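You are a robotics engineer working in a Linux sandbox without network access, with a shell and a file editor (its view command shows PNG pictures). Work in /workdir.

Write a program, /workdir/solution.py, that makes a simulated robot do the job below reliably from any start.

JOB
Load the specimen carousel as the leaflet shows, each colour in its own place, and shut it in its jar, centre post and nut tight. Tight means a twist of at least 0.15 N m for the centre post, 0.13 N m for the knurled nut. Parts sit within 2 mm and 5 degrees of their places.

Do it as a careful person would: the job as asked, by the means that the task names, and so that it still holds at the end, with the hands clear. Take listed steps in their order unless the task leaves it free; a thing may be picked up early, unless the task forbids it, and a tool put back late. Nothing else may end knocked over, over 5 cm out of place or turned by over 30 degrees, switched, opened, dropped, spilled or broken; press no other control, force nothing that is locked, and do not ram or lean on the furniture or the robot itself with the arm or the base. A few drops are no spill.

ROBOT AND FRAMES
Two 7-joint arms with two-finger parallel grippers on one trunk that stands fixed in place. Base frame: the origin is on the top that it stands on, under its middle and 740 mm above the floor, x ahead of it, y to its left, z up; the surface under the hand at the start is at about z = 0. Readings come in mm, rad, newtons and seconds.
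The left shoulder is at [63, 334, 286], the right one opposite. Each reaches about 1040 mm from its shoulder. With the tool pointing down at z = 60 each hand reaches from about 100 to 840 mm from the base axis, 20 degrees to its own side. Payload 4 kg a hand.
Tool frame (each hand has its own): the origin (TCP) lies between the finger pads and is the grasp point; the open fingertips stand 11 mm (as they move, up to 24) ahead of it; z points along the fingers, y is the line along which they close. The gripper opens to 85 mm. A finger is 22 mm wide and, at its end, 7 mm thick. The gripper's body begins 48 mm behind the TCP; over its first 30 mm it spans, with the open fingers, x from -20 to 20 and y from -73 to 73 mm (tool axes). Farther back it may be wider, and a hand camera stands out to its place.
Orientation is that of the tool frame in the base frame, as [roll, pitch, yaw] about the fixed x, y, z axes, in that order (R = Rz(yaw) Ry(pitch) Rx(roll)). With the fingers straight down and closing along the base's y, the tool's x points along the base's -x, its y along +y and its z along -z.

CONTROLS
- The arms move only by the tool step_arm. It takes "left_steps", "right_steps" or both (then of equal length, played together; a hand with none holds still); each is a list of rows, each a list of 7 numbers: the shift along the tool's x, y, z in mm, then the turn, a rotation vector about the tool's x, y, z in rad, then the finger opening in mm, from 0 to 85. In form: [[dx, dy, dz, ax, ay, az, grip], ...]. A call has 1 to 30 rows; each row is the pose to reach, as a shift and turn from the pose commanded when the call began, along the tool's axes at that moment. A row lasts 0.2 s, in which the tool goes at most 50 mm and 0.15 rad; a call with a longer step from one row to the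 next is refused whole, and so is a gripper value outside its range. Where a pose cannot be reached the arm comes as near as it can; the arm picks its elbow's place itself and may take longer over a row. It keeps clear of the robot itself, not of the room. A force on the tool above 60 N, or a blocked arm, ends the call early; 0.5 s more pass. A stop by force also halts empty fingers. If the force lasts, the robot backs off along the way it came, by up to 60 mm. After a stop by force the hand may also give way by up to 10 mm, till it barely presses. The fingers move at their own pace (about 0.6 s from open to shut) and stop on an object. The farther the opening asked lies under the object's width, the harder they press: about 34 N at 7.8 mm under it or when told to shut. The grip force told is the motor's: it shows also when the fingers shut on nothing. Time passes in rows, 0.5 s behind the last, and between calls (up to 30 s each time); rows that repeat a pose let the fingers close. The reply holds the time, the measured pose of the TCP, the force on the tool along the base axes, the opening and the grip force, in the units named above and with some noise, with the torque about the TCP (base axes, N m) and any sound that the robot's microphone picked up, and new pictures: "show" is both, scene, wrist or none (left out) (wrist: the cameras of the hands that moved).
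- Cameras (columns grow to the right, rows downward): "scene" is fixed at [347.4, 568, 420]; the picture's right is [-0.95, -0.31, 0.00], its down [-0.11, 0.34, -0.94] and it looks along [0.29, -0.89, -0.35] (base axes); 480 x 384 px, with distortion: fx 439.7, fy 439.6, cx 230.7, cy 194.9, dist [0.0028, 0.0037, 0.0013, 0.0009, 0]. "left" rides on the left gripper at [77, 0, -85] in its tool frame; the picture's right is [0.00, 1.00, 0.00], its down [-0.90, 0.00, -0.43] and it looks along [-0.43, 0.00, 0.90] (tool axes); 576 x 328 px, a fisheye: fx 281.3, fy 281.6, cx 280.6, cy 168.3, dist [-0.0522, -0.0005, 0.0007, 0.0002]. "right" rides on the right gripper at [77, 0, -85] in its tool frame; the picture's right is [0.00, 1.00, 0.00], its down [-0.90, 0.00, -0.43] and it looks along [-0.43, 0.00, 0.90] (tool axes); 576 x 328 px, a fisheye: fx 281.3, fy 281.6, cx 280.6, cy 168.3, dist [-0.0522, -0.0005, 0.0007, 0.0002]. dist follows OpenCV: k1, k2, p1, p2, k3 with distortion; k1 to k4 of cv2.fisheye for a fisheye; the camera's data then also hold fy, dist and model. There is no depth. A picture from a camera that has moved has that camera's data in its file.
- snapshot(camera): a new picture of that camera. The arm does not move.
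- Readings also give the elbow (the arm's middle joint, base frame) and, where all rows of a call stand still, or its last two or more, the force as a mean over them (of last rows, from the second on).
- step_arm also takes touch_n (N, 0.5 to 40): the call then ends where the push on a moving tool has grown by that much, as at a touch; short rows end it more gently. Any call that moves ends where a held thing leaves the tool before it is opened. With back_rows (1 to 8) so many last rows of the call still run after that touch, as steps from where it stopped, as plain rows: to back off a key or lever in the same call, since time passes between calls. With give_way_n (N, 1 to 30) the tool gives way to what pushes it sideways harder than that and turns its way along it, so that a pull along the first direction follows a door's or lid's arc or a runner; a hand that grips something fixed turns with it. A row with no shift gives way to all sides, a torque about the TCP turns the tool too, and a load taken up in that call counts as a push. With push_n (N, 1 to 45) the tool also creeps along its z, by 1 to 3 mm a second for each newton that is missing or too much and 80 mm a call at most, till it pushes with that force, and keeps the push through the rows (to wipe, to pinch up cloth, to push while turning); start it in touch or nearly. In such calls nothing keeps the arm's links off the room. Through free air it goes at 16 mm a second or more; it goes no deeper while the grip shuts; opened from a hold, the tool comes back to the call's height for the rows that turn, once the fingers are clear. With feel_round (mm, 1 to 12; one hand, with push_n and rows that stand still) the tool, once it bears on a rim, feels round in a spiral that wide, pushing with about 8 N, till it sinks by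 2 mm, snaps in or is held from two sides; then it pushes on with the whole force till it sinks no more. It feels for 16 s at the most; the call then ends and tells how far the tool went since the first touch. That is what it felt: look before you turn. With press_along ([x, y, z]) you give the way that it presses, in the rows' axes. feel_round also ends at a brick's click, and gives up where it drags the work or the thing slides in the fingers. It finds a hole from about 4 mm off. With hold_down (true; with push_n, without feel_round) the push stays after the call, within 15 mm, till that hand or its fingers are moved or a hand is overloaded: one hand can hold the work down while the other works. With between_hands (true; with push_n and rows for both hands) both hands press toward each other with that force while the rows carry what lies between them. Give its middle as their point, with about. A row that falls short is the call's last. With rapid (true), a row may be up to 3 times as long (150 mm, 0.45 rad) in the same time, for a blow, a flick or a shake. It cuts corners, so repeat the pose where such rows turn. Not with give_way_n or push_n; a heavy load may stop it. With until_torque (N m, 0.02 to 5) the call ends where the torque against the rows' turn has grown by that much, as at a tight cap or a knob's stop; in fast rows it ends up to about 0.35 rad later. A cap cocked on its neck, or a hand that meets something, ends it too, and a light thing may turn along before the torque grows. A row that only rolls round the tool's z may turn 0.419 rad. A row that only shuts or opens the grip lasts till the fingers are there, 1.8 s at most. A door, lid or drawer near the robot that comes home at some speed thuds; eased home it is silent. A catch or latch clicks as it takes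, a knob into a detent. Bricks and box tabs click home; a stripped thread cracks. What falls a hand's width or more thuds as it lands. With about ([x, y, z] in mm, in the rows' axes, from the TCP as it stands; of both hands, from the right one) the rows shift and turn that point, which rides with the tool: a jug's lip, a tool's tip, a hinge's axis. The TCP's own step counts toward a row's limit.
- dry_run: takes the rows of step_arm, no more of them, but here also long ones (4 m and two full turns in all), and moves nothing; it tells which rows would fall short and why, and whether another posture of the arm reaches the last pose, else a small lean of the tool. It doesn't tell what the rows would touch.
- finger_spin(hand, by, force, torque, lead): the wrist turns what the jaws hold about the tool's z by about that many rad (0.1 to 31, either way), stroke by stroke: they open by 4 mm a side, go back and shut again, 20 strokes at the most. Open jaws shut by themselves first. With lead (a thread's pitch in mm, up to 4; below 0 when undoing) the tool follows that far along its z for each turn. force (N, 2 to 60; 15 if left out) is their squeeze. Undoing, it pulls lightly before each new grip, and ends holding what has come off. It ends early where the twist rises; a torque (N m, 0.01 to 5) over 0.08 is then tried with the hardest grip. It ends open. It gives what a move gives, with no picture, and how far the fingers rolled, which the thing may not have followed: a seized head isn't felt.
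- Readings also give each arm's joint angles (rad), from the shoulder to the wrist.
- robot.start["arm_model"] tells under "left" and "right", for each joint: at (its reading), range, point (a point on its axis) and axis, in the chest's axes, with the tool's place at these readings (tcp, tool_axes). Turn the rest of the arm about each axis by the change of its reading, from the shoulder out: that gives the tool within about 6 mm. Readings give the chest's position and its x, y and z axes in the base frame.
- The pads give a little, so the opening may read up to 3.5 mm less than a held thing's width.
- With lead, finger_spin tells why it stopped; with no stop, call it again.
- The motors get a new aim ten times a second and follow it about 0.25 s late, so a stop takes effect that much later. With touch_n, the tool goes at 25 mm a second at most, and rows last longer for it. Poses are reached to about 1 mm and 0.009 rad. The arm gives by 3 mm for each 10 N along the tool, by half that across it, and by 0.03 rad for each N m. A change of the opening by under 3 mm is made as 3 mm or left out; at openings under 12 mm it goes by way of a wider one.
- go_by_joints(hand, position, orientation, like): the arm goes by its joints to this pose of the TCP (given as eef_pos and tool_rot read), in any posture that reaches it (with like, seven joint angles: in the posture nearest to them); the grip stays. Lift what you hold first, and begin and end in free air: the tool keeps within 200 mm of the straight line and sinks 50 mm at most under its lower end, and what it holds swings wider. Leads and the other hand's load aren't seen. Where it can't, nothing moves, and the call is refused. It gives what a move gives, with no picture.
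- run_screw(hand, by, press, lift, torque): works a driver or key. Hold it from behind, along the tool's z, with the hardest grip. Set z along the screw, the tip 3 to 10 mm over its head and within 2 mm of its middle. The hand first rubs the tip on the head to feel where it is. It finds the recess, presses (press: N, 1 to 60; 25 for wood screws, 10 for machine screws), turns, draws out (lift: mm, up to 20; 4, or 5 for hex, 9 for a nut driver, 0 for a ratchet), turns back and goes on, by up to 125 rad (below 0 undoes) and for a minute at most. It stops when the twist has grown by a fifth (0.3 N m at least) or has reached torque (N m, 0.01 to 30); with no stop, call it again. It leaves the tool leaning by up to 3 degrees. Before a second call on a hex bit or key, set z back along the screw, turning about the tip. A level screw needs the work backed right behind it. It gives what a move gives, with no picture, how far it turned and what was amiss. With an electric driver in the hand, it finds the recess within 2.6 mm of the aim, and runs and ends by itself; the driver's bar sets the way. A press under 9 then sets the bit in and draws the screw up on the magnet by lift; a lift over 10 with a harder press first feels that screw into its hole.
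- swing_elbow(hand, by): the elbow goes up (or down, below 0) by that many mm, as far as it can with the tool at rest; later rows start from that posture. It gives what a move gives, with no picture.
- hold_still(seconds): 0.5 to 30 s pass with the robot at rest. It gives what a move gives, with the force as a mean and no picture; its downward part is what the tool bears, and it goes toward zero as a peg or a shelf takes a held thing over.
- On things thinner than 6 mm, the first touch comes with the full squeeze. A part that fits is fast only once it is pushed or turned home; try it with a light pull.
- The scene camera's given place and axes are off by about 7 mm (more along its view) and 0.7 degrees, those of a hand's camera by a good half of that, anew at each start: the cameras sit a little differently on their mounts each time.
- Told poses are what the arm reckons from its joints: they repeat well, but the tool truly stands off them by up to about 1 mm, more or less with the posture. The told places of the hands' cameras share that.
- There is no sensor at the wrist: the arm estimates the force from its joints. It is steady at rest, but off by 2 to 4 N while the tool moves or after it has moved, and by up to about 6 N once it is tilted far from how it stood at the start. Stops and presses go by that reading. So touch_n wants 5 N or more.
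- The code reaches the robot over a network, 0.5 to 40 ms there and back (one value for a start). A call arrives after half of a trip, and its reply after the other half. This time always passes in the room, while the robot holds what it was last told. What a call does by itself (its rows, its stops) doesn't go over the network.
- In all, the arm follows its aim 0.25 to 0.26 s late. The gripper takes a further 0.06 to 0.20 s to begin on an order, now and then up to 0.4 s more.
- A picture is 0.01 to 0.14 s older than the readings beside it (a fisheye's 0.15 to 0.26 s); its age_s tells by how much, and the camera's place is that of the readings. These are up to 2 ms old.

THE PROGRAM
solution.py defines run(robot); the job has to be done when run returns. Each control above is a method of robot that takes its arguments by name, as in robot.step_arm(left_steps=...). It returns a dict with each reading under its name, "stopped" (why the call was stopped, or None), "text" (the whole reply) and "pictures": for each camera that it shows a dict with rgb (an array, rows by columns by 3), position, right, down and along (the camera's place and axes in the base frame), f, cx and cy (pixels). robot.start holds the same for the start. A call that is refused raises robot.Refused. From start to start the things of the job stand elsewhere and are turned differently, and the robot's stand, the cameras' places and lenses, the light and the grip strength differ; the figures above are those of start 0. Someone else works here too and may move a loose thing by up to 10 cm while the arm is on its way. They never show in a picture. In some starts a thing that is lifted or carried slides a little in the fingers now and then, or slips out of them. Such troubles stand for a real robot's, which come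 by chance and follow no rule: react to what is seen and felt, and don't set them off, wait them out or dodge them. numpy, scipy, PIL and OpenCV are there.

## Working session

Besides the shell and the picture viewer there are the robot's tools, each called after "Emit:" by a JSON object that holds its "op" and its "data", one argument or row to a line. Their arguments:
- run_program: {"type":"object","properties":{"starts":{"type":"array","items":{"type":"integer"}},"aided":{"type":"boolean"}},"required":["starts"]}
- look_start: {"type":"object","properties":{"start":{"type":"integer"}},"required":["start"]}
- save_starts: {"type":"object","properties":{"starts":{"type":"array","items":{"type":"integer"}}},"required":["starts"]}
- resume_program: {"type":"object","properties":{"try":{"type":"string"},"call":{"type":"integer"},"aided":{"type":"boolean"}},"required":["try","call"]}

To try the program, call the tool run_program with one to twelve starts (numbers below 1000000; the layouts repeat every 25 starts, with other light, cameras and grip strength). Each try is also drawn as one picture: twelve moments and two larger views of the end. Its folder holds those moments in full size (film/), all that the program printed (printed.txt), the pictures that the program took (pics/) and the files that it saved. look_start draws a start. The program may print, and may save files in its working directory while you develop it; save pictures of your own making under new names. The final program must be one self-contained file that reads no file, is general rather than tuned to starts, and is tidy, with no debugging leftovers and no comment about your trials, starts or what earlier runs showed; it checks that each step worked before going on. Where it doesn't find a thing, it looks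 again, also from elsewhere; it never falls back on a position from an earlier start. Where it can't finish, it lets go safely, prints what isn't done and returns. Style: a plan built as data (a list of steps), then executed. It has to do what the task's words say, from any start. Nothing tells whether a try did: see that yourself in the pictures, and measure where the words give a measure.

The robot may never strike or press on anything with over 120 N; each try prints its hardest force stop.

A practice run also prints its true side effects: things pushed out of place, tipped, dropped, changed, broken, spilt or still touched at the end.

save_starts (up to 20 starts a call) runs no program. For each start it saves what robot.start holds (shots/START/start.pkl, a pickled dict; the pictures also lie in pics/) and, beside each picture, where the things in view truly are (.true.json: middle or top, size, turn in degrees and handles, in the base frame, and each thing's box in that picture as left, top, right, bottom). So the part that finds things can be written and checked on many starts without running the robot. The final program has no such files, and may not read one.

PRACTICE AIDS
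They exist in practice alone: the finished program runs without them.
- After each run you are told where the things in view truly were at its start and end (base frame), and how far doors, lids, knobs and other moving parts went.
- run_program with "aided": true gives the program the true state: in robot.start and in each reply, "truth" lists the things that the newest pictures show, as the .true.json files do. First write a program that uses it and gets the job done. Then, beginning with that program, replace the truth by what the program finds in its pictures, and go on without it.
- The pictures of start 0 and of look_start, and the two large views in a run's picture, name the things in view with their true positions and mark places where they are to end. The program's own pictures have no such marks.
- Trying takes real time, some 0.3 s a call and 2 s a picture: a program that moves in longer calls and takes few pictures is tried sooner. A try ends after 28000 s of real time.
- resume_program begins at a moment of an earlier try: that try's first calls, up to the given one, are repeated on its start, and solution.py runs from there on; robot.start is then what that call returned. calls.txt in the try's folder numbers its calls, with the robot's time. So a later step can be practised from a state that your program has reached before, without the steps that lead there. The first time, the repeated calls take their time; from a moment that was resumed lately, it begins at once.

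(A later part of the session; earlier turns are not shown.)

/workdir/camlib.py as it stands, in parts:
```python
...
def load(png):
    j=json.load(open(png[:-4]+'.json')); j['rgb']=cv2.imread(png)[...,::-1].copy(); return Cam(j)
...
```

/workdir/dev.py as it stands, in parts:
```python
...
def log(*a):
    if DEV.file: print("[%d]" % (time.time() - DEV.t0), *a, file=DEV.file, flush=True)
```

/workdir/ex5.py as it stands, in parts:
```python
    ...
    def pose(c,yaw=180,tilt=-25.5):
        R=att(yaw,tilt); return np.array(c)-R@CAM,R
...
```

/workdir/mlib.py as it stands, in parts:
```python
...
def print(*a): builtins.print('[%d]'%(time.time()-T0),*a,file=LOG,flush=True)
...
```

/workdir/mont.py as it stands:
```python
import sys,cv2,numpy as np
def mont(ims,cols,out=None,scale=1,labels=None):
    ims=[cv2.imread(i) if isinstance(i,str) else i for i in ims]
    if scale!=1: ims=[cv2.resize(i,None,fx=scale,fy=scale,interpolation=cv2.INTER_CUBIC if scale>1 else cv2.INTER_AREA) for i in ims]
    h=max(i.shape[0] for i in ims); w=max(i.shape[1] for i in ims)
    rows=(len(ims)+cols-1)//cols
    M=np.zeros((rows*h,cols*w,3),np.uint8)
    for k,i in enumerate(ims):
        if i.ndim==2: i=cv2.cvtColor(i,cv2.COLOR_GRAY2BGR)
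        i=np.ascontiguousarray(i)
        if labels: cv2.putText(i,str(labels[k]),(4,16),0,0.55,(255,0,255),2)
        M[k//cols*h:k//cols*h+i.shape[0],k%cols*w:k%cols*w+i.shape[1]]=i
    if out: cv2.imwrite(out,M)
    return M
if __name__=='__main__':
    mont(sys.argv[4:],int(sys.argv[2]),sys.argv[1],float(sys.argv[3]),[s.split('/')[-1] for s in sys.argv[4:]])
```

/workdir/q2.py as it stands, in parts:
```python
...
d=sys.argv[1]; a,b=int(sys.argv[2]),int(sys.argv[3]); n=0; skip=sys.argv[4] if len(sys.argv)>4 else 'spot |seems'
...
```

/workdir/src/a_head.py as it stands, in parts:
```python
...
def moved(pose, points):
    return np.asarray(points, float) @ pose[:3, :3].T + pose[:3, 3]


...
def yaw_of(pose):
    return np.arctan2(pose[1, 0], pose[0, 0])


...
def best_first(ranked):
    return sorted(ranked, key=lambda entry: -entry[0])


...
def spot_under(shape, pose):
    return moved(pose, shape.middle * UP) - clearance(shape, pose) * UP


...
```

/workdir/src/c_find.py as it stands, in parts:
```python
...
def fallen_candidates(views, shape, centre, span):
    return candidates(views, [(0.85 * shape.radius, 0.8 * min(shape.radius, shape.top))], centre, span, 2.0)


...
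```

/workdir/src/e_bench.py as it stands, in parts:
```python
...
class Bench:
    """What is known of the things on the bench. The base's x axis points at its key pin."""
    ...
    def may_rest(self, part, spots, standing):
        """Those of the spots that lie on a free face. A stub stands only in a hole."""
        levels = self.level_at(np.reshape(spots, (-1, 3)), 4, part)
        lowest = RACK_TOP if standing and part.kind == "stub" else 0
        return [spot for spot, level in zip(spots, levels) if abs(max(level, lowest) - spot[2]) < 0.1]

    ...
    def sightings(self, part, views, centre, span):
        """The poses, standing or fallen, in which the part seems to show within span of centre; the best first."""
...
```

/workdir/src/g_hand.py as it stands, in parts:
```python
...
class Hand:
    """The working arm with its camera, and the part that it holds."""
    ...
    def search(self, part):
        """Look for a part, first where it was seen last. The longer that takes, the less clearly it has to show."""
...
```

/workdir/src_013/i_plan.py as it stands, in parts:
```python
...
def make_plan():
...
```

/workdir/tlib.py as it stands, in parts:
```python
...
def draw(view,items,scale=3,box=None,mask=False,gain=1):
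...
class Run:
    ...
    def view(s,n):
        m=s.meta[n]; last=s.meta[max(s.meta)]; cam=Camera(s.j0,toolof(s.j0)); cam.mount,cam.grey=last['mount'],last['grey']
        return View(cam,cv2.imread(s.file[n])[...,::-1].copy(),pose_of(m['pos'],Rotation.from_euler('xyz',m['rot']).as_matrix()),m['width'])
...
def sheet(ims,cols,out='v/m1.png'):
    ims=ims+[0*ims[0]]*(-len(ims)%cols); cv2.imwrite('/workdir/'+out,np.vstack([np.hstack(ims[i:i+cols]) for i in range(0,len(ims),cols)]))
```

```bash
cd /workdir && cat tlib.py mock.py q2.py; ls runs | tail -30; ls shots | head -40
```

```text
import glob,json,pickle,sys,time,cv2,numpy as np
np.set_printoptions(precision=2,suppress=True,linewidth=200)
for f in sorted(glob.glob('/workdir/src/[a-y]_*.py')): exec(compile(open(f).read(),f,'exec'))
from mont import mont
def log(*a): print(*a)
NOM=pose_of([77,0,-85],np.array([[0,1,0],[-0.9026,0,-0.4305],[-0.4305,0,0.9026]]).T)
def pic(png):
    j=json.load(open(png[:-4]+'.json')); j['rgb']=cv2.imread(png)[...,::-1].copy(); return j
def toolof(j):
    return pose_of(j['position'],Rotation.from_matrix(np.column_stack([j[n] for n in('right','down','along')])).as_matrix())@np.linalg.inv(NOM)
def loadrun(d,openings):
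    J=[pic(f) for f in sorted(glob.glob(d+'/pics/*_right.png'))[1:]]
    cam=Camera(J[0],toolof(J[0])); return cam,[View(cam,j['rgb'],toolof(j),w) for j,w in zip(J,openings)]
def truth(s):
    T={}
    for c in ['scene','left','right']:
        for t in json.load(open(f'/workdir/shots/{s%25}/pics/000_{c}.true.json'))['things']: T[tuple(t['centre'])]=t
    return list(T.values())
def draw(view,items,scale=3,box=None,mask=False,gain=1):
    im=np.clip(view.image[...,::-1]*140*gain,0,255).astype(np.uint8)
    if mask: im[cv2.morphologyEx(view.clear,cv2.MORPH_GRADIENT,np.ones((2,2)))>0]=(0,255,0)
    P=[view.project(moved(p,outline_from(view,s,p)[0])) for s,p in items]
    if box is None: x0=y0=0
    else:
        c=P[0].mean(0) if box[0] is None else box[:2]; h=box[2]; x0,y0=int(c[0]-h),int(c[1]-h)
        im=cv2.warpAffine(im,np.float32([[1,0,-x0],[0,1,-y0]]),(2*h,2*h))
    im=cv2.resize(im,None,fx=scale,fy=scale,interpolation=cv2.INTER_CUBIC)
    for p in P:
        for u,v in p: cv2.circle(im,(int((u-x0+.5)*scale),int((v-y0+.5)*scale)),1 if scale>4 else 0,(255,0,255) if scale<5 else (255,255,0),-1)
    return im
def dataset(s):
    cam,V=loadrun(f'runs/009_start{s}',[85]*3+[44]*3+[85]*6+[30])
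    b,sc=find_seal(V[:2],(560,-350),200); cam.grey=bench_colour(V[:2],b)
    for v in V: v.__dict__.pop('image',None)
    m0=cam.mount; b,ok=calibrate(V[:2]+V[6:9],b)
    for v in V: v.__dict__.pop('clear',None)
    return cam,V,b,sc,ok,np.linalg.inv(m0)@cam.mount
class Run:
    def __init__(s,d):
        s.d=d if '/' in d else '/workdir/runs/'+d; s.meta=pickle.load(open(s.d+'/meta.pkl','rb')); s.j0=pic(s.d+'/pics/000_right.png')
        import re; s.pics=[int(n) for n in re.findall(r"#(\d+) [^\n]*'show'",open(s.d+'/log.txt').read())]
        F=sorted(glob.glob(s.d+'/pics/*_right.png'),key=lambda f:int(f.split('/')[-1].split('_')[0]))[1:]; s.file=dict(zip(s.pics,F)); s.pics=[n for n in s.pics if n in s.meta]
    def view(s,n):
        m=s.meta[n]; last=s.meta[max(s.meta)]; cam=Camera(s.j0,toolof(s.j0)); cam.mount,cam.grey=last['mount'],last['grey']
        return View(cam,cv2.imread(s.file[n])[...,::-1].copy(),pose_of(m['pos'],Rotation.from_euler('xyz',m['rot']).as_matrix()),m['width'])
    def held(s,n):
        m=s.meta[n]; return (SHAPES[m['parts'][m['held']][0]],s.view(n).tool@m['hold']) if m['held'] else None
    def show(s,n,scale=1,box=None,over=True):
        h=s.held(n); im=draw(s.view(n),[h] if h and over else [],scale,box); cv2.putText(im,s.d[-3:]+' #%d'%n,(4,14),0,.5,(255,0,255),1); return im
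def sheet(ims,cols,out='v/m1.png'):
    ims=ims+[0*ims[0]]*(-len(ims)%cols); cv2.imwrite('/workdir/'+out,np.vstack([np.hstack(ims[i:i+cols]) for i in range(0,len(ims),cols)]))
import sys,pickle,json,importlib.util,os,time,cv2,numpy as np
os.makedirs('/tmp/mock',exist_ok=True)
spec=importlib.util.spec_from_file_location('solution','/workdir/solution.py'); S=importlib.util.module_from_spec(spec); sys.modules['solution']=S; spec.loader.exec_module(S)
from scipy.spatial.transform import Rotation as Rot
import ik
COL=dict(yellow=(220,190,40),orange=(215,110,35),red=(200,50,45),pink=(215,140,160),purple=(130,60,160),blue=(55,70,170),teal=(50,175,170),green=(60,150,62),white=(215,212,210),black=(40,40,40),brass=(170,135,50),copper=(200,120,65))
def truth(s):
    T={}
    for c in ['scene','left','right']:
        for t in json.load(open(f'/workdir/shots/{s%25}/pics/000_{c}.true.json'))['things']: T[tuple(t['centre'])]=t
    return list(T.values())
class Thing:
    def __init__(s,kind,paint,pose): s.kind,s.paint,s.pose=kind,paint,pose; s.shape=S.SHAPES[kind]
class Mock:
    class Refused(Exception): pass
    def __init__(s,seed,events=()):
        s.rng=np.random.default_rng(seed); s.start=pickle.load(open(f'/workdir/shots/{seed%25}/start.pkl','rb')); s.events=dict(events); s.n=0; s.t=0; s.lifts=0
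        s.tool={k:S.pose_of(s.start[k+'_eef_pos'],Rot.from_euler('xyz',s.start[k+'_tool_rot']).as_matrix()) for k in('left','right')}; s.w=85; s.held=None; s.turns=0; s.q=np.array(s.start['right_joint angles']); s.swings=0; s.worst=999
        s.cam=S.Camera(s.start['pictures']['right'],s.tool['right']); s.cam.mount=s.cam.mount@S.shifted(np.eye(4),s.rng.normal(size=6)*[2,2,2,.004,.004,.004])
        v,u=np.mgrid[:328,:576]; d=(np.dstack([u,v])-s.cam.middle)/s.cam.focal; r=np.linalg.norm(d,axis=2); th=r.copy()
        for _ in range(6): th=r/np.polyval(s.cam.bend,th**2)
        s.rays=np.dstack([d/r[...,None]*np.sin(th)[...,None],np.cos(th)]).astype(np.float32)
        T=truth(seed); g=lambda n:[t for t in T if t['name']==n]; at=lambda t,z=0,y=0:S.pose_of([*t[:2],z],S.turn(y*S.UP))
        s.things=[Thing('base','black',at(g('jar base')[0]['centre'],0,.8)),Thing('plate','white',at(g('carousel plate')[0]['centre'],0,1.4))]
        s.things+=[Thing('mount',p,at(t['centre'])) for p,t in zip(S.MOUNTS,g('small mount'))]+[Thing('collar','copper',at(t['centre'])) for t in g('grounding collar')]
        rc=np.mean([t['centre'] for t in g('pin stub')],0); rack=at(rc,0,s.rng.uniform(-.4,.4)+np.pi/2*(seed%2)*0+ (lambda P:np.arctan2(*np.linalg.svd(P-P.mean(0))[2][0,::-1]))(np.array([t['centre'][:2] for t in g('pin stub')])))
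        s.holes=np.array([(x,y,12) for x in(-96,-48,0,48,96) for y in(-24,24)],float)
        s.things+=[Thing('stub',p,S.pose_of(c)) for p,c in zip(S.STUBS,S.moved(rack,s.rng.permutation(s.holes)))]+[Thing('rack','black',rack)]
        for kind,p,c in(('lid','white',(750,-570)),('post','brass',(730,-280)),('nut','black',(650,-200))):
            for k in range(999):
                q=np.array(c)+s.rng.normal(size=2)*k/3
                if all(np.linalg.norm(q-o.pose[:2,3])>o.shape.radius+S.SHAPES[kind].radius+20 for o in s.things): break
            s.things.append(Thing(kind,p,at(q)))
    def find(s,kind,paint=None): return next(t for t in s.things if t.kind==kind and paint in(None,t.paint))
    def render(s):
        eye=s.tool['right']@s.cam.mount; D=s.rays@eye[:3,:3].T.astype(np.float32); o=eye[:3,3]
        depth=np.where(D[...,2]<-1e-3,-o[2]/np.minimum(D[...,2],-1e-3),1e5); im=np.full((328,576,3),140,np.float32); inv=np.linalg.inv(eye)
        for t in sorted(s.things,key=lambda t:t.kind=='lid'):
            px=s.cam.pixels(S.moved(inv@t.pose,S.part_points(t.shape) if t.kind!='rack' else np.array([(x,y,z) for x in np.linspace(-120,120,9) for y in(-45,0,45) for z in(0,12)]))); lo=np.maximum(px.min(0).astype(int)-3,0); hi=px.max(0).astype(int)+4
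            if (hi<=0).any(): continue
            sl=np.s_[lo[1]:hi[1],lo[0]:hi[0]]; d=D[sl]@t.pose[:3,:3]; e=S.moved(np.linalg.inv(t.pose),o)
            if not d.size: continue
            for k,(R,z0,z1) in enumerate(t.shape.drums):
                a=(d[...,:2]**2).sum(2)+1e-12; b=d[...,:2]@e[:2]; disc=b*b-a*(e[:2]@e[:2]-R*R); q=np.sqrt(np.maximum(disc,0)); ta,tb=(z0-e[2])/d[...,2],(z1-e[2])/d[...,2]
                tin=np.maximum((-b-q)/a,np.minimum(ta,tb)); hit=(disc>0)&(tin<np.minimum((-b+q)/a,np.maximum(ta,tb)))&(tin>0)&(tin<depth[sl]+.01)
                if t.kind=='rack':
                    t1,t2=(np.array([-120,-45,0])-e)/d,(np.array([120,45,12])-e)/d; tin=np.minimum(t1,t2).max(2); hit=(tin<np.maximum(t1,t2).min(2))&(tin>0)&(tin<depth[sl]+.01)
                P=e+tin[...,None]*d; top=P[...,2]>z1-.01; r=np.hypot(P[...,0],P[...,1]); c=np.tile(np.float32(COL[t.paint]),d.shape[:2]+(1,))
                if t.kind=='rack': c[:]=90
                if (t.kind,k) in(('stub',0),('stub',2),('post',1),('base',2)): c[:]=185
                if t.kind=='base': c[top&(abs(np.linalg.norm((P+d/d[...,2:])[...,:2],axis=2)-87.5)<1.3)]=(200,70,40)
                if t.kind=='mount': c[top&(r<4.6)]=200
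                if t.kind=='collar': c[top&(r<10.4)]=80; c[(P[...,2]<z0+.01)&(r<13)]=80
                if t.kind=='nut': c[(P[...,2]<z0+.01)&(r<3)]=120
                if t.kind in('plate','lid') and k: c[top&(r<t.shape.marks[0][0])]=30
                if t.kind=='plate':
                    kk=np.hypot(P[...,0]-42,P[...,1]); c[top&(kk<6.8)]=(200,50,40); c[top&(kk<4.8)]=215; c[top&(kk<3.5)]=30
                    for h in S.polar(66,np.radians(np.arange(0,360,36))): c[top&(np.linalg.norm(P[...,:2]-h[:2],axis=2)<2)]=30
                c[~top&(P[...,2]>z0+.01)]*=.65
                if (t.kind,k)==('lid',0): c=im[sl]*np.where(top[...,None],(.8,.9,.88),(.62,.75,.73))
                im[sl][hit]=c[hit]; depth[sl][hit]=tin[hit]
            if t.kind=='base' and s.find('plate').pose[2,3]<5:
                for z in range(20,32): cv2.circle(im,tuple(int(v*16) for v in s.cam.pixels(S.moved(inv@t.pose,[42,0,z]))),int(16*3*281/np.linalg.norm(e-[42,0,25])),(190,40,40),-1,8,4)
        im[s.cam.clear_of_fingers(s.w)==0]=20
        im=np.clip(cv2.GaussianBlur(im,(0,0),.8)+s.rng.normal(size=im.shape)*2,0,255).astype(np.uint8); cv2.imwrite('%03d.jpg'%s.n,im[...,::-1]); return im
    def level(s,t):
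        c=S.moved(t.pose,t.shape.middle*S.UP); r=np.hypot(*(c-s.find('base').pose[:3,3])[:2]); pl=s.find('plate'); rk=s.find('rack')
        if rk.shape.radial(S.moved(np.linalg.inv(rk.pose),c))<2: return 12
        return 0 if r>95 else 30 if pl.pose[2,3]>5 and pl is not t and r<80 else 15
    def floor(s,t):
        "height of t's origin when it rests where it is"
        b=s.find('base').pose; rel=S.moved(np.linalg.inv(b),t.pose[:3,3])
        if t.pose[2,2]<.98: return s.level(t)-min(S.moved(S.pose_of([0,0,0],t.pose[:3,:3]),S.part_points(t.shape))[:,2])
        for st in S.make_plan():
            if st.arguments and st.arguments[0].kind==t.kind and np.linalg.norm(st.arguments[0].seat[:2,3]-rel[:2])<3:
                return st.arguments[0].seat[2,3]+(max(0,st.arguments[1].length-s.turns*st.arguments[1].pitch) if t.kind in('post','nut') else 0)
        inhole=np.linalg.norm(S.moved(s.find('rack').pose,s.holes)[:,:2]-t.pose[:2,3],axis=1).min()<2
        return s.level(t)+(8 if t.kind=='stub' and not inhole else 0)
    def settle(s,t):
        lean=np.degrees(np.arccos(np.clip(t.pose[2,2],-1,1))); c=S.moved(t.pose,t.shape.middle*S.UP)
        rest=0 if lean<11 and (t.kind!='stub' or s.floor(t) in(12,30)) else min(t.shape.rests,key=lambda r:abs(r-lean))
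        print('MOCK release',t.kind,t.paint,'lean %.0f -> %d'%(lean,rest),'fall %.1f'%(t.pose[2,3]-s.floor(t)),c.round()) if rest or lean>3 else 0
        if rest: t.pose=S.resting(t.shape,np.r_[c[:2],s.level(t)],np.radians(rest),S.heading_of(t.pose))
        else: t.pose=S.pose_of(t.pose[:3,3],S.turn(S.yaw_of(t.pose)*S.UP)); t.pose[2,3]=s.floor(t)
    def reply(s,stopped=None,show=None,text=''):
        s.n+=1; r=dict(s.start); r.update(stopped=stopped,text=text+(stopped or ''),time=s.t,pictures={})
        for k,p in s.tool.items():
            r[k+'_eef_pos']=list(p[:3,3].round(1).tolist()); r[k+'_tool_rot']=list(Rot.from_matrix(p[:3,:3]).as_euler('xyz'))
        p=s.tool['right']; r['right_width']=s.w; r['right_joint angles']=s.q.tolist()
        r['right_elbow']=ik.fk(s.q)[3][3].tolist()
        if show: r['pictures']={'right':dict(rgb=s.render())}
        if s.n in s.events: s.events[s.n](s)
        return r
    def jaw(s,g):
        T=s.tool['right']
        if s.held and g>s.w: s.settle(s.held); s.held=None
        if not s.held and g<s.w:
            for t in s.things[::-1]:
                if not t.shape.width or np.linalg.norm((t.pose-T)[:3,3])>120: continue
                P=S.moved(np.linalg.inv(T)@t.pose,np.concatenate([S.circle(r,h,.5)[0] for r,a,b in t.shape.drums for h in np.linspace(a,b,12)])); P=P[(abs(P[:,0])<11)&(P[:,2]<24.3)&(P[:,2]>-14)]
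                if len(P) and abs(P[:,1]).max()<s.w/2+.5 and g<np.ptp(P[:,1]):
                    t.pose[:3,3]-=T[:3,1]*(P[:,1].max()+P[:,1].min())/2; s.held=t; s.hold=np.linalg.inv(T)@t.pose; s.w=np.ptp(P[:,1])-.4; s.lifts+=1; s.since=0; s.turns*=t.pose[2,3]>30; break
        if not s.held: s.w=g
    def step_arm(s,left_steps=None,right_steps=None,show=None,touch_n=None,**kw):
        side,rows=('left',left_steps) if left_steps else('right',right_steps); T0=s.tool[side]; assert 1<=len(rows)<=30; prev=np.zeros(7); s.t+=.5
        for r in np.array(rows):
            da=(Rot.from_rotvec(r[3:6])*Rot.from_rotvec(prev[3:6]).inv()).as_rotvec(); roll=np.linalg.norm(da[:2])<1e-3 and np.linalg.norm((r-prev)[:3])<1e-3
            if np.linalg.norm((r-prev)[:3])>50 or np.linalg.norm(da)>(.419 if roll else .15): raise s.Refused('step too long %s'%(r-prev))
            prev=r; s.t+=.2; before=s.tool[side]; s.tool[side]=T0@S.pose_of(r[:3],S.turn(r[3:6]))
            if side=='left': continue
            s.follow()
            if s.held:
                s.held.pose=s.tool[side]@s.hold; under=s.floor(s.held)-s.held.pose[2,3]; s.since+=1
                if s.held.kind in('post','nut') and under>-1.5 and roll:
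                    s.turns+=da[2]/6.283
                    if s.turns>4.1 and 'until_torque' in kw: return s.reply('torque grown',show)
                if under>.5 and touch_n:
                    s.tool[side][2,3]+=under; s.held.pose[2,3]+=under; return s.reply("the commanded pose now lies on the row's line",show)
                f=s.events.get(('lift',s.lifts))
                f=f or s.events.get(('kind',s.held.kind,s.held.paint)) 
                if f and s.since==6:
                    s.events.pop(('kind',s.held.kind,s.held.paint),0)
                    t=s.held; f(s,t)
                    if not s.held: s.w=0; return s.reply('the held thing left the tool',show)
            s.jaw(r[6]); pts=S.moved(s.tool[side],S.hand_points(round(s.w)))
            if s.held: pts2=S.moved(s.held.pose,S.part_points(s.held.shape))
            for t in s.things:
                if t is not s.held and np.linalg.norm((t.pose-s.tool[side])[:3,3])<220:
                    if S.gap_to(t.shape,t.pose,pts)<-.5: print('MOCK hand hits',t.kind,t.paint,'call',s.n+1)
                    if s.held and np.linalg.norm((before-s.tool[side])[:2,3])>6 and S.gap_to(t.shape,t.pose,pts2)<-.5 and s.held.kind!='lid': print('MOCK',s.held.kind,'hits',t.kind,'call',s.n+1)
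        return s.reply(None,show)
    def follow(s):
        T=s.tool['right']; s.q=ik.step(s.q,T[:3,3],T[:3,:3],it=4); p,Rm,_,P=ik.fk(s.q); e=P[3]-P[1]; room=e[2]+max(e[1],-130); s.worst=min(s.worst,room)
        if room<-5 or s.q[5]<.03 or np.linalg.norm(p-T[:3,3])>3 or abs(s.q[[0,2,4,6]]).max()>3: print('MOCK posture call',s.n+1,'room %.0f'%room,s.q.round(2),T[:3,3].round(),'off %.0f'%np.linalg.norm(p-T[:3,3]))
    def swing_elbow(s,hand,by):
        T=s.tool[hand]; s.swings+=1; s.t+=2; z0=ik.fk(s.q)[3][3,2]
        for _ in range(200):
            n=np.linalg.svd(ik.fk(s.q)[2])[2][-1]*.02; z,q=max(((ik.fk(s.q+d)[3][3,2],s.q+d) for d in(n,-n)),key=lambda a:a[0])
            if z<ik.fk(s.q)[3][3,2]+.05 or z>z0+by: break
            s.q=ik.step(q,T[:3,3],T[:3,:3])
        return s.reply()
    def hold_still(s,seconds): return s.reply()
    def go_by_joints(s,hand,position,orientation,like): s.tool[hand]=S.pose_of(position,Rot.from_euler('xyz',orientation).as_matrix()); T=s.tool[hand]; s.q=ik.step(np.array(like),T[:3,3],T[:3,:3],it=30); return s.reply()
    def finger_spin(s,hand,by,force,torque,lead):
        s.jaw(0); t=s.held; z=t.pose[2,3]; s.turns+=by/6.283; s.jaw(s.w+8); s.tool[hand][2,3]+=t.pose[2,3]-z; s.t+=4*by
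        return s.reply('it turns too hard, or the strokes slip, at about 0.20 N m' if s.turns>(3.9 if t.kind=='post' else 7.1) else None,text='fingers rolled: %.1f strokes: 3 '%by)
    def report(s):
        b=np.linalg.inv(s.find('base').pose); print('swings',s.swings,'room %.0f'%s.worst,'calls',s.n,'time %.0f'%s.t)
        for st in S.make_plan():
            if st.arguments:
                p=st.arguments[0]; seat=p.seat; e=min(np.linalg.norm((b@t.pose-seat)[:3,3]) for t in s.things if (t.kind,t.paint)==(p.kind,p.paint)); print('%s %.1f'%(p.name,e),end='; ')
        print()
def drop(lean,where=None,heading=None):
    def f(s,t):
        spot=np.r_[(where(s) if where else t.pose[:3,3]+s.rng.normal(size=3)*30)[:2],0]; t.pose=S.pose_of(spot); spot[2]=s.level(t)
        t.pose=S.resting(t.shape,spot,np.radians(lean),s.rng.uniform(0,7) if heading is None else heading(s)); s.held=None; print('MOCK drop',t.kind,t.paint,lean,spot.round())
    return f
def prop(d,h):
    def f(s,t):
        b=s.find('base').pose[:3,3]; u=S.unit((b-t.pose[:3,3])*(1,1,0)); R=t.shape.radius; lean=np.arctan(h/(d-(95 if h<20 else 75)+R)); s.held=None
        t.pose=S.pose_of(b-d*u+R*np.sin(lean)*S.UP,S.turn(lean*np.cross(u,S.UP))@t.pose[:3,:3]); print('MOCK prop',t.kind,t.pose[:3,3].round(),'%.2f'%lean)
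    return f
def shove(kind,paint,shift,angle=0):
    def f(s):
        t=s.find(kind,paint); M=S.pose_of(t.pose[:3,3]+np.r_[shift,0],S.turn(angle*S.UP))@S.pose_of(-t.pose[:3,3])
        for o in s.things:
            if o is t or (o is not s.held and o.pose[2,3]>5 and t.shape.radial(S.moved(np.linalg.inv(t.pose),o.pose[:3,3]))<t.shape.drums[0][0] and kind in('rack','base') and o.kind!=kind): o._new=M@o.pose
        for o in s.things: o.pose=o.__dict__.pop('_new',o.pose)
        print('MOCK shove',kind,shift)
    return f
rk=lambda x,y:(lambda s:S.moved(s.find('rack').pose,[x,y,0])); bs=lambda x,y:(lambda s:s.find('base').pose[:3,3]+(x,y,0))
SCEN={'none':({},None),
 'stubs':({('kind','stub','yellow'):drop(180,bs(-20,170)),('kind','stub','black'):drop(97,bs(20,130)),('kind','stub','orange'):drop(47,bs(-60,150)),('kind','stub','blue'):drop(97,bs(0,-66)),('kind','stub','white'):drop(180,bs(0,106))},('plate','stub')),
 'edge':({('kind','stub','yellow'):drop(97,rk(0,55),lambda s:S.yaw_of(s.find('rack').pose)),('kind','stub','black'):drop(97,rk(30,-56),lambda s:S.yaw_of(s.find('rack').pose)+.8),('kind','stub','orange'):drop(180,rk(24,0)),('kind','stub','blue'):drop(47,rk(-72,0))},('plate','stub')),
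 'parts':({('kind','post','brass'):drop(90,bs(150,90)),('kind','mount','black'):drop(90,bs(170,40)),('kind','mount','red'):drop(180,bs(200,120)),('kind','collar','copper'):drop(180,bs(140,30))},('plate','post','mount','collar')),
 'top':({('kind','nut','black'):drop(180,bs(140,80)),('kind','lid','white'):drop(0,bs(210,-180)),('kind','plate','white'):drop(0,bs(-170,150))},('plate','post','lid','nut')),
 'prop':({('kind','lid','white'):prop(160,30),('kind','plate','white'):prop(150,15)},('plate','post','lid')),
 'moves':({17:shove('base',None,(70,50),.4),42:shove('rack',None,(40,60),.3)},('plate','stub')),
}
if __name__=='__main__':
    name=sys.argv[2] if len(sys.argv)>2 else 'none'; D='/tmp/mock/'+name; os.makedirs(D,exist_ok=True); os.chdir(D); ev,kinds=SCEN[name]
    if kinds: S.choose=lambda s,job,plan:[st for st in plan if not st.arguments or st.arguments[0].kind in kinds]
    m=Mock(int(sys.argv[1]),ev); t0=time.time(); S.run(m); m.report(); print('real %.0f'%(time.time()-t0))
import sys,re
d=sys.argv[1]; a,b=int(sys.argv[2]),int(sys.argv[3]); n=0; skip=sys.argv[4] if len(sys.argv)>4 else 'spot |seems'
import numpy as np
from scipy.spatial.transform import Rotation as R
for l in open(f'runs/{d}/log.txt'):
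    l=re.sub(r'^\[\d+\] +','',l.rstrip()); m=re.match(r'#(\d+) (\S+) (\{.*?\}) t=(\S+) p=(\[.*?\]) rot=(\[.*?\]) F=(\[.*?\]) Tz=(\S+) w=(\S+) q=(\[.*?\]) ?(.*)',l)
    if m:
        n=int(m[1])
        if a<=n<=b:
            M=R.from_euler('xyz',eval(m[6])).as_matrix(); p=np.round(eval(m[5])).astype(int).tolist()
            print(f"#{n} {m[2]}{'*' if 'show' in m[3] else ''}{'T' if 'touch' in m[3] else ''} {p} h{np.arctan2(M[0,1],-M[1,1]):.2f} t{np.arctan2(M[2,0],-M[2,2]):.2f} w{m[9]} q{re.sub(r' +',' ',m[10])} {m[11][:70]}")
    elif a<=n<=b and not re.search(skip,l): print('  ',re.sub(r'array|np.float64| +(?= )','',l)[:150])
013_start19
013_start20
013_start21
013_start22
013_start23
013_start24
013_start413
013_start414
013_start415
013_start416
014_start1
014_start2
014_start3
014_start4
014_start5
014_start6
014_start7
014_start8
015_start0
015_start1
015_start10
015_start11
015_start2
015_start3
015_start4
015_start5
015_start6
015_start7
015_start8
015_start9
0
1
10
11
12
13
14
15
16
17
18
19
2
20
21
22
23
24
3
4
5
6
7
8
9
```

```bash
cd /workdir && cat > t6.py <<'E'
from tlib import *
def rebuild(r,n):
    m=r.meta[n]; plan=make_plan(); parts=[s.arguments[0] for s in plan if s.arguments]; b=Bench(parts)
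    for p in parts: k,pa,pose,seat=m['parts'][p.name]; p.pose=pose; p.seated=seat is not None
    b.base.pose,b.rack.pose=m['base'],m['rack']; b.ground=ConvexHull(m['ground'])
    class R: start=pickle.load(open('shots/%d/start.pkl'%(int(r.d.split('start')[-1])%25),'rb'))
    h=Hand(R,b); return b,h,{p.name:p for p in parts}
if __name__=='__main__':
    r6,r7=Run('015_start6'),Run('015_start7')
    print([n for n in r6.pics if 50<n<70],[n for n in r7.pics if n<90])
E
python3 t6.py; python3 q2.py 015_start6 55 66; grep -n "TROUBLE\|DROP" runs/015_start7/log.txt | head -12 | cut -c1-150
```

```text
[51, 54, 55, 58, 60, 61, 62, 63, 65, 66, 67, 68] [4, 5, 6, 7, 8, 9, 10, 11, 12, 13, 14, 15, 16, 17, 18, 19, 20, 21, 22, 23, 24, 25, 26, 35, 38, 39, 40, 43, 46, 47, 50, 52, 53, 54, 55, 56, 59, 62, 63, 64, 65, 66, 69, 72, 75, 76, 79, 82, 83, 86, 89]
#55 step[11]* [391, 8, 82] h0.80 t-0.00 w30.4/0 q[ 1.04 0.68 0.38 1.73 -0.33 0.8 0.3 ] 
   measure orange stub shift [ 0.51 -1.85 0. ] share 0.70 paint 1.00
#56 step[10]T [392, 6, 37] h0.80 t-0.00 w30.4/0 q[ 1.01 0.75 0.34 1.76 -0.36 0.69 0.33] 
#57 step[1] [392, 6, 37] h0.80 t-0.00 w17.8/28 q[ 1.01 0.75 0.34 1.76 -0.36 0.69 0.33] 
   DROP orange stub row 1 of 21 [396.47 -12.79 57.96]
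#58 step[21]* [400, -32, 58] h0.71 t0.00 w24.5/0 q[ 0.96 0.69 0.36 1.83 -0.36 0.69 0.32] 
   TROUBLE the orange stub slipped out of the fingers
   === STEP put the orange stub in its place
#59 step[2] [400, -32, 88] h0.72 t0.00 w0.0/20 q[ 0.98 0.63 0.38 1.81 -0.32 0.77 0.29] 
#60 step[11]* [370, -96, 141] h-0.00 t0.44 w14.7/0 q[ 1.68 0.43 1. 2.3 -0.2 0.27 -0.6 ] 
#61 step[7]* [370, 29, 140] h0.00 t0.44 w14.7/0 q[ 1.75 0.63 0.94 1.97 -0.28 0.51 -0.75] 
#62 step[8]* [388, -94, 65] h0.01 t0.36 w14.7/0 q[ 1.24 0.58 0.57 2.27 -0.42 0.11 -0.37] 
#63 step[6]* [397, -7, 61] h0.00 t0.45 w14.7/0 q[ 1.51 0.73 0.73 2.09 -0.45 0.21 -0.56] 
   close 0.86 [419. -48. 0.] 0.69
   TROUBLE there is no room to take the orange stub
   === STEP put the orange stub in its place
#64 step[2] [397, -7, 92] h-0.00 t0.45 w14.7/0 q[ 1.57 0.68 0.82 2.08 -0.41 0.3 -0.57] 
#65 step[7]* [387, -111, 141] h0.00 t0.45 w14.7/0 q[ 1.59 0.42 0.98 2.31 -0.26 0.25 -0.48] 
#66 step[7]* [387, 14, 141] h0.00 t0.45 w14.7/0 q[ 1.71 0.62 0.96 1.99 -0.32 0.48 -0.66] 
132:[781] DROP yellow stub row 11 of 16 [ 517.14 -251.     88.9 ]
134:[799] TROUBLE the yellow stub slipped out of the fingers
227:[1326] DROP white stub row 4 of 22 [ 500.16 -123.27   58.2 ]
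229:[1339] TROUBLE the white stub slipped out of the fingers
378:[1969] DROP pink stub row 11 of 23 [ 539.5  -209.24   66.51]
380:[1980] TROUBLE the pink stub slipped out of the fingers
456:[2437] DROP green stub row 4 of 22 [519.09 -52.59  57.96]
458:[2447] TROUBLE the green stub slipped out of the fingers
623:[3294] TROUBLE there is no room to take the green stub
693:[3608] TROUBLE there is no room to take the green stub
903:[5242] TROUBLE there is no room to take the green stub
1209:[7710] TROUBLE there is no room to take the green stub
```

```bash
cd /workdir && sed -n 440,625p runs/015_start7/log.txt | grep -v "seems\|spot " | grep -n "close\|TROUBLE\|DROP\|measure\|grasp" | cut -c1-140; grep -o "#[0-9]* " <(sed -n 615,623p runs/015_start7/log.txt) | tail -3
cat > t6b.py <<'E'
from t6 import *
r6=Run('015_start6'); b,h,P=rebuild(r6,63); p=P['orange stub']
V=[r6.view(62),r6.view(63)]
S=b.sightings(p,V,np.array([419,-48,0.]),30)
for m,q in S[:3]: print(m,q[:3,3],q[:3,2])
p.pose=S[0][1]; print('rack',b.rack.pose[:3,3],np.degrees(yaw_of(b.rack.pose)),'local',moved(np.linalg.inv(b.rack.pose),spot_under(p.shape,p.pose)),'axis local',p.pose[:3,2]@b.rack.pose[:3,:3])
sheet([draw(v,[(p.shape,p.pose)],4,(None,None,70)) for v in V],2)
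E
python3 t6b.py
```

```text
12:[2415] grasp green stub [501.65  24.76  37.96   0.69   0.  ] width 18.0 opening 30.0
14:[2424] measure green stub shift [-1.81 -3.43  0.  ] share 0.93 paint 1.00
17:[2437] DROP green stub row 4 of 22 [519.09 -52.59  57.96]
19:[2447] TROUBLE the green stub slipped out of the fingers
26:[2498] close 0.02 [545. -94.  12.] -1.00
29:[2516] close 0.15 [614.  33.   0.] -1.00
34:[2571] close 0.14 [783. -37.   0.] -1.00
37:[2591] close 0.28 [ 509. -292.   30.] -1.00
40:[2607] close 0.31 [ 558. -326.   30.] -1.00
43:[2623] close 0.07 [660. -17.   0.] -1.00
48:[2671] close 0.21 [ 552. -255.   30.] -1.00
51:[2688] close 0.15 [ 488. -254.   30.] -1.00
60:[2801] close 0.18 [ 966. -305.    0.] -1.00
63:[2822] close 0.24 [952.  -2.   0.] -1.00
66:[2842] close 0.37 [ 838. -296.    0.] 0.68
67:[2843] grasp green stub [ 831.93 -286.82   28.2    -1.      0.52] width 18.0 opening 30.0
69:[2856] measure green stub shift [-0.57 -5.9   0.  ] share 0.35 paint 1.00
74:[2918] close 0.26 [ 699. -454.   52.] -1.00
77:[2941] close 0.12 [ 865. -284.    0.] -1.00
80:[2959] close 0.32 [1055. -451.    0.] -1.00
83:[2978] close 0.41 [1041. -179.    0.] -1.00
88:[3035] close 0.18 [ 783. -453.   52.] -1.00
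91:[3056] close 0.15 [ 929. -211.    0.] -1.00
94:[3077] close 0.06 [ 666. -187.    0.] -1.00
99:[3125] close 0.38 [1042. -439.    0.] -1.00
104:[3177] close 0.32 [ 847. -294.   12.] 1.00
107:[3198] close 0.25 [926.   7.   0.] -1.00
110:[3219] close 0.18 [ 791. -207.    0.] -1.00
115:[3278] close 0.34 [1039.  -97.    0.] -1.00
118:[3294] TROUBLE there is no room to take the green stub
#300 
#301 
0.8648457230717633 [418.92 -46.58   6.73] [ 0.03 -0.72  0.69]
0.8615384615384616 [418.92 -46.58   6.73] [ 0.03 -0.72  0.69]
0.8576860123101538 [418.79 -46.6    6.73] [ 0.05 -0.72  0.69]
rack [482.28 -32.34   0.  ] 141.8870506286621 local [39.96 51.61  0.04] axis local [-0.47  0.55  0.69]
```

View /workdir/v/m1.png

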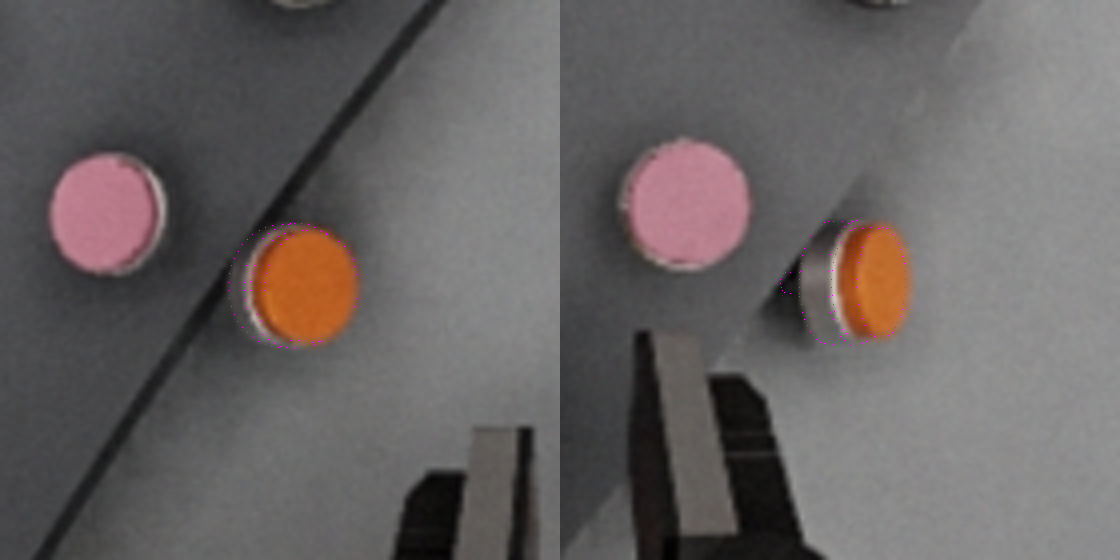

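```bash
cd /workdir && sed -n 456,470p runs/015_start7/log.txt | cut -c1-130; sed -n 612,623p runs/015_start7/log.txt | cut -c1-130; cat > t7.py <<'E'
from t6 import *
r=Run('015_start7'); import re
L=open('runs/015_start7/log.txt').read().split('\n')
n0=int(re.search(r'#(\d+)',L[456])[1]); print(n0)
b,h,P=rebuild(r,n0+3); p=P['green stub']
V=[r.view(n0+2),r.view(n0+3)]
c=np.array([527,-69,12.])
S=b.sightings(p,V,c,30)
for m,q in S[:3]: print(m,q[:3,3],q[:3,2])
print('cands',[(round(s,2),sp) for s,sp in best_first(fallen_candidates(V,p.shape,c,40))])
A=[(s,sp) for lv in (0,12,15,20,30,52) for s,sp in fallen_candidates(V,p.shape,np.r_[c[:2],lv],200)]
sp=b.may_rest(p,[x for _,x in best_first(A)],False); print([i for i,x in enumerate(sp) if np.linalg.norm(x-c)<12],len(sp))
sheet([draw(v,[(p.shape,S[0][1])],5,(None,None,56)) for v in V],2)
E
python3 t7.py
```

```text
[2437] DROP green stub row 4 of 22 [519.09 -52.59  57.96]
[2447]   #229 step[22] {'show': 'wrist'} t=665.4 p=[523.5, -71.0, 67.2] rot=[-3.136, -0.002, 0.504] F=[0.4, 3.2, -1.0] Tz=0.04 w=2
[2447] TROUBLE the green stub slipped out of the fingers
[2447] === STEP put the green stub in its place
[2450]   #230 step[2] {} t=666.3 p=[523.5, -70.8, 96.7] rot=[3.133, 0.0, 0.506] F=[1.0, 1.5, -1.0] Tz=0.02 w=0.0/31 q=[ 0.75  0.76
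[2459]   #231 step[9] {'show': 'wrist'} t=668.7 p=[491.5, -130.1, 147.7] rot=[3.136, -0.445, 0.004] F=[0.7, -0.2, 0.3] Tz=0.04 w=1
[2466]   #232 step[7] {'show': 'wrist'} t=670.7 p=[491.6, -4.0, 147.3] rot=[3.136, -0.445, 0.004] F=[-0.5, 1.3, 0.9] Tz=-0.04 w=14
[2471] seems green stub 0.59 [527.29 -67.9   12.  ] -1.00
[2491]   #233 step[7] {'show': 'wrist'} t=677.7 p=[495.1, -112.5, 83.9] rot=[3.136, -0.445, 0.004] F=[1.0, -0.5, -0.2] Tz=0.02 w=1
[2497]   #234 step[6] {'show': 'wrist'} t=679.5 p=[495.6, -18.6, 84.1] rot=[3.14, -0.445, 0.002] F=[-0.6, 0.4, -1.0] Tz=-0.06 w=14
[2498] close 0.02 [545. -94.  12.] -1.00
[2498] seems green stub 0.31 [589.06  12.58   0.  ] -1.00
[2506]   #235 step[5] {'show': 'wrist'} t=682.0 p=[557.4, -28.5, 71.4] rot=[3.14, -0.445, 0.002] F=[-0.8, 1.6, -0.2] Tz=-0.08 w=14
[2513]   #236 step[6] {'show': 'wrist'} t=683.8 p=[557.5, 59.2, 71.3] rot=[3.14, -0.445, 0.002] F=[0.9, 0.8, -0.9] Tz=-0.01 w=14.7
[2516] close 0.15 [614.  33.   0.] -1.00
[3248] seems green stub 0.34 [1060.01  -94.9     0.  ] -1.00
[3270]   #298 step[7] {'show': 'wrist'} t=923.4 p=[890.9, -168.3, 70.9] rot=[3.141, -0.445, 0.0] F=[0.8, 0.3, -1.8] Tz=0.02 w=14.7
[3276]   #299 step[6] {'show': 'wrist'} t=925.2 p=[868.2, -89.3, 71.2] rot=[-3.141, -0.447, 0.0] F=[-0.7, 0.2, 0.4] Tz=-0.23 w=14.
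[3278] close 0.34 [1039.  -97.    0.] -1.00
[3278] seems green stub 0.34 [1095.46   -8.9     0.  ] -1.00
[3288]   #300 step[4] {'show': 'wrist'} t=928.5 p=[875.4, -111.9, 72.3] rot=[3.141, -0.44, -0.002] F=[0.9, 0.2, 0.6] Tz=-0.02 w=14
[3293]   #301 step[5] {'show': 'wrist'} t=930.2 p=[846.4, -38.6, 72.2] rot=[-3.14, -0.443, -0.002] F=[1.4, 0.1, -1.3] Tz=-0.05 w=1
[3293] seems green stub 0.23 [ 848.99 -292.04   12.  ] 1.00
[3293] seems green stub 0.23 [ 762.02 -177.38    0.  ] -1.00
[3293] seems green stub 0.18 [ 952.29 -261.98    0.  ] -1.00
[3293] seems green stub 0.10 [ 908.54 -243.81    0.  ] -1.00
[3294] TROUBLE there is no room to take the green stub
229
0.2053757042807651 [527.28 -67.9   20.8 ] [-0.  0. -1.]
0.0030754984857561335 [545.47 -94.94  20.8 ] [-0.  0. -1.]
0.00021206277343060776 [503.31 -56.61  20.8 ] [-0.  0. -1.]
cands [(np.float32(0.69), array([527., -68.,  12.])), (np.float32(0.6), array([544., -78.,  12.])), (np.float32(0.13), array([504., -58.,  12.])), (np.float32(0.12), array([550., -98.,  12.])), (np.float32(0.12), array([492., -48.,  12.]))]
[0] 46
```

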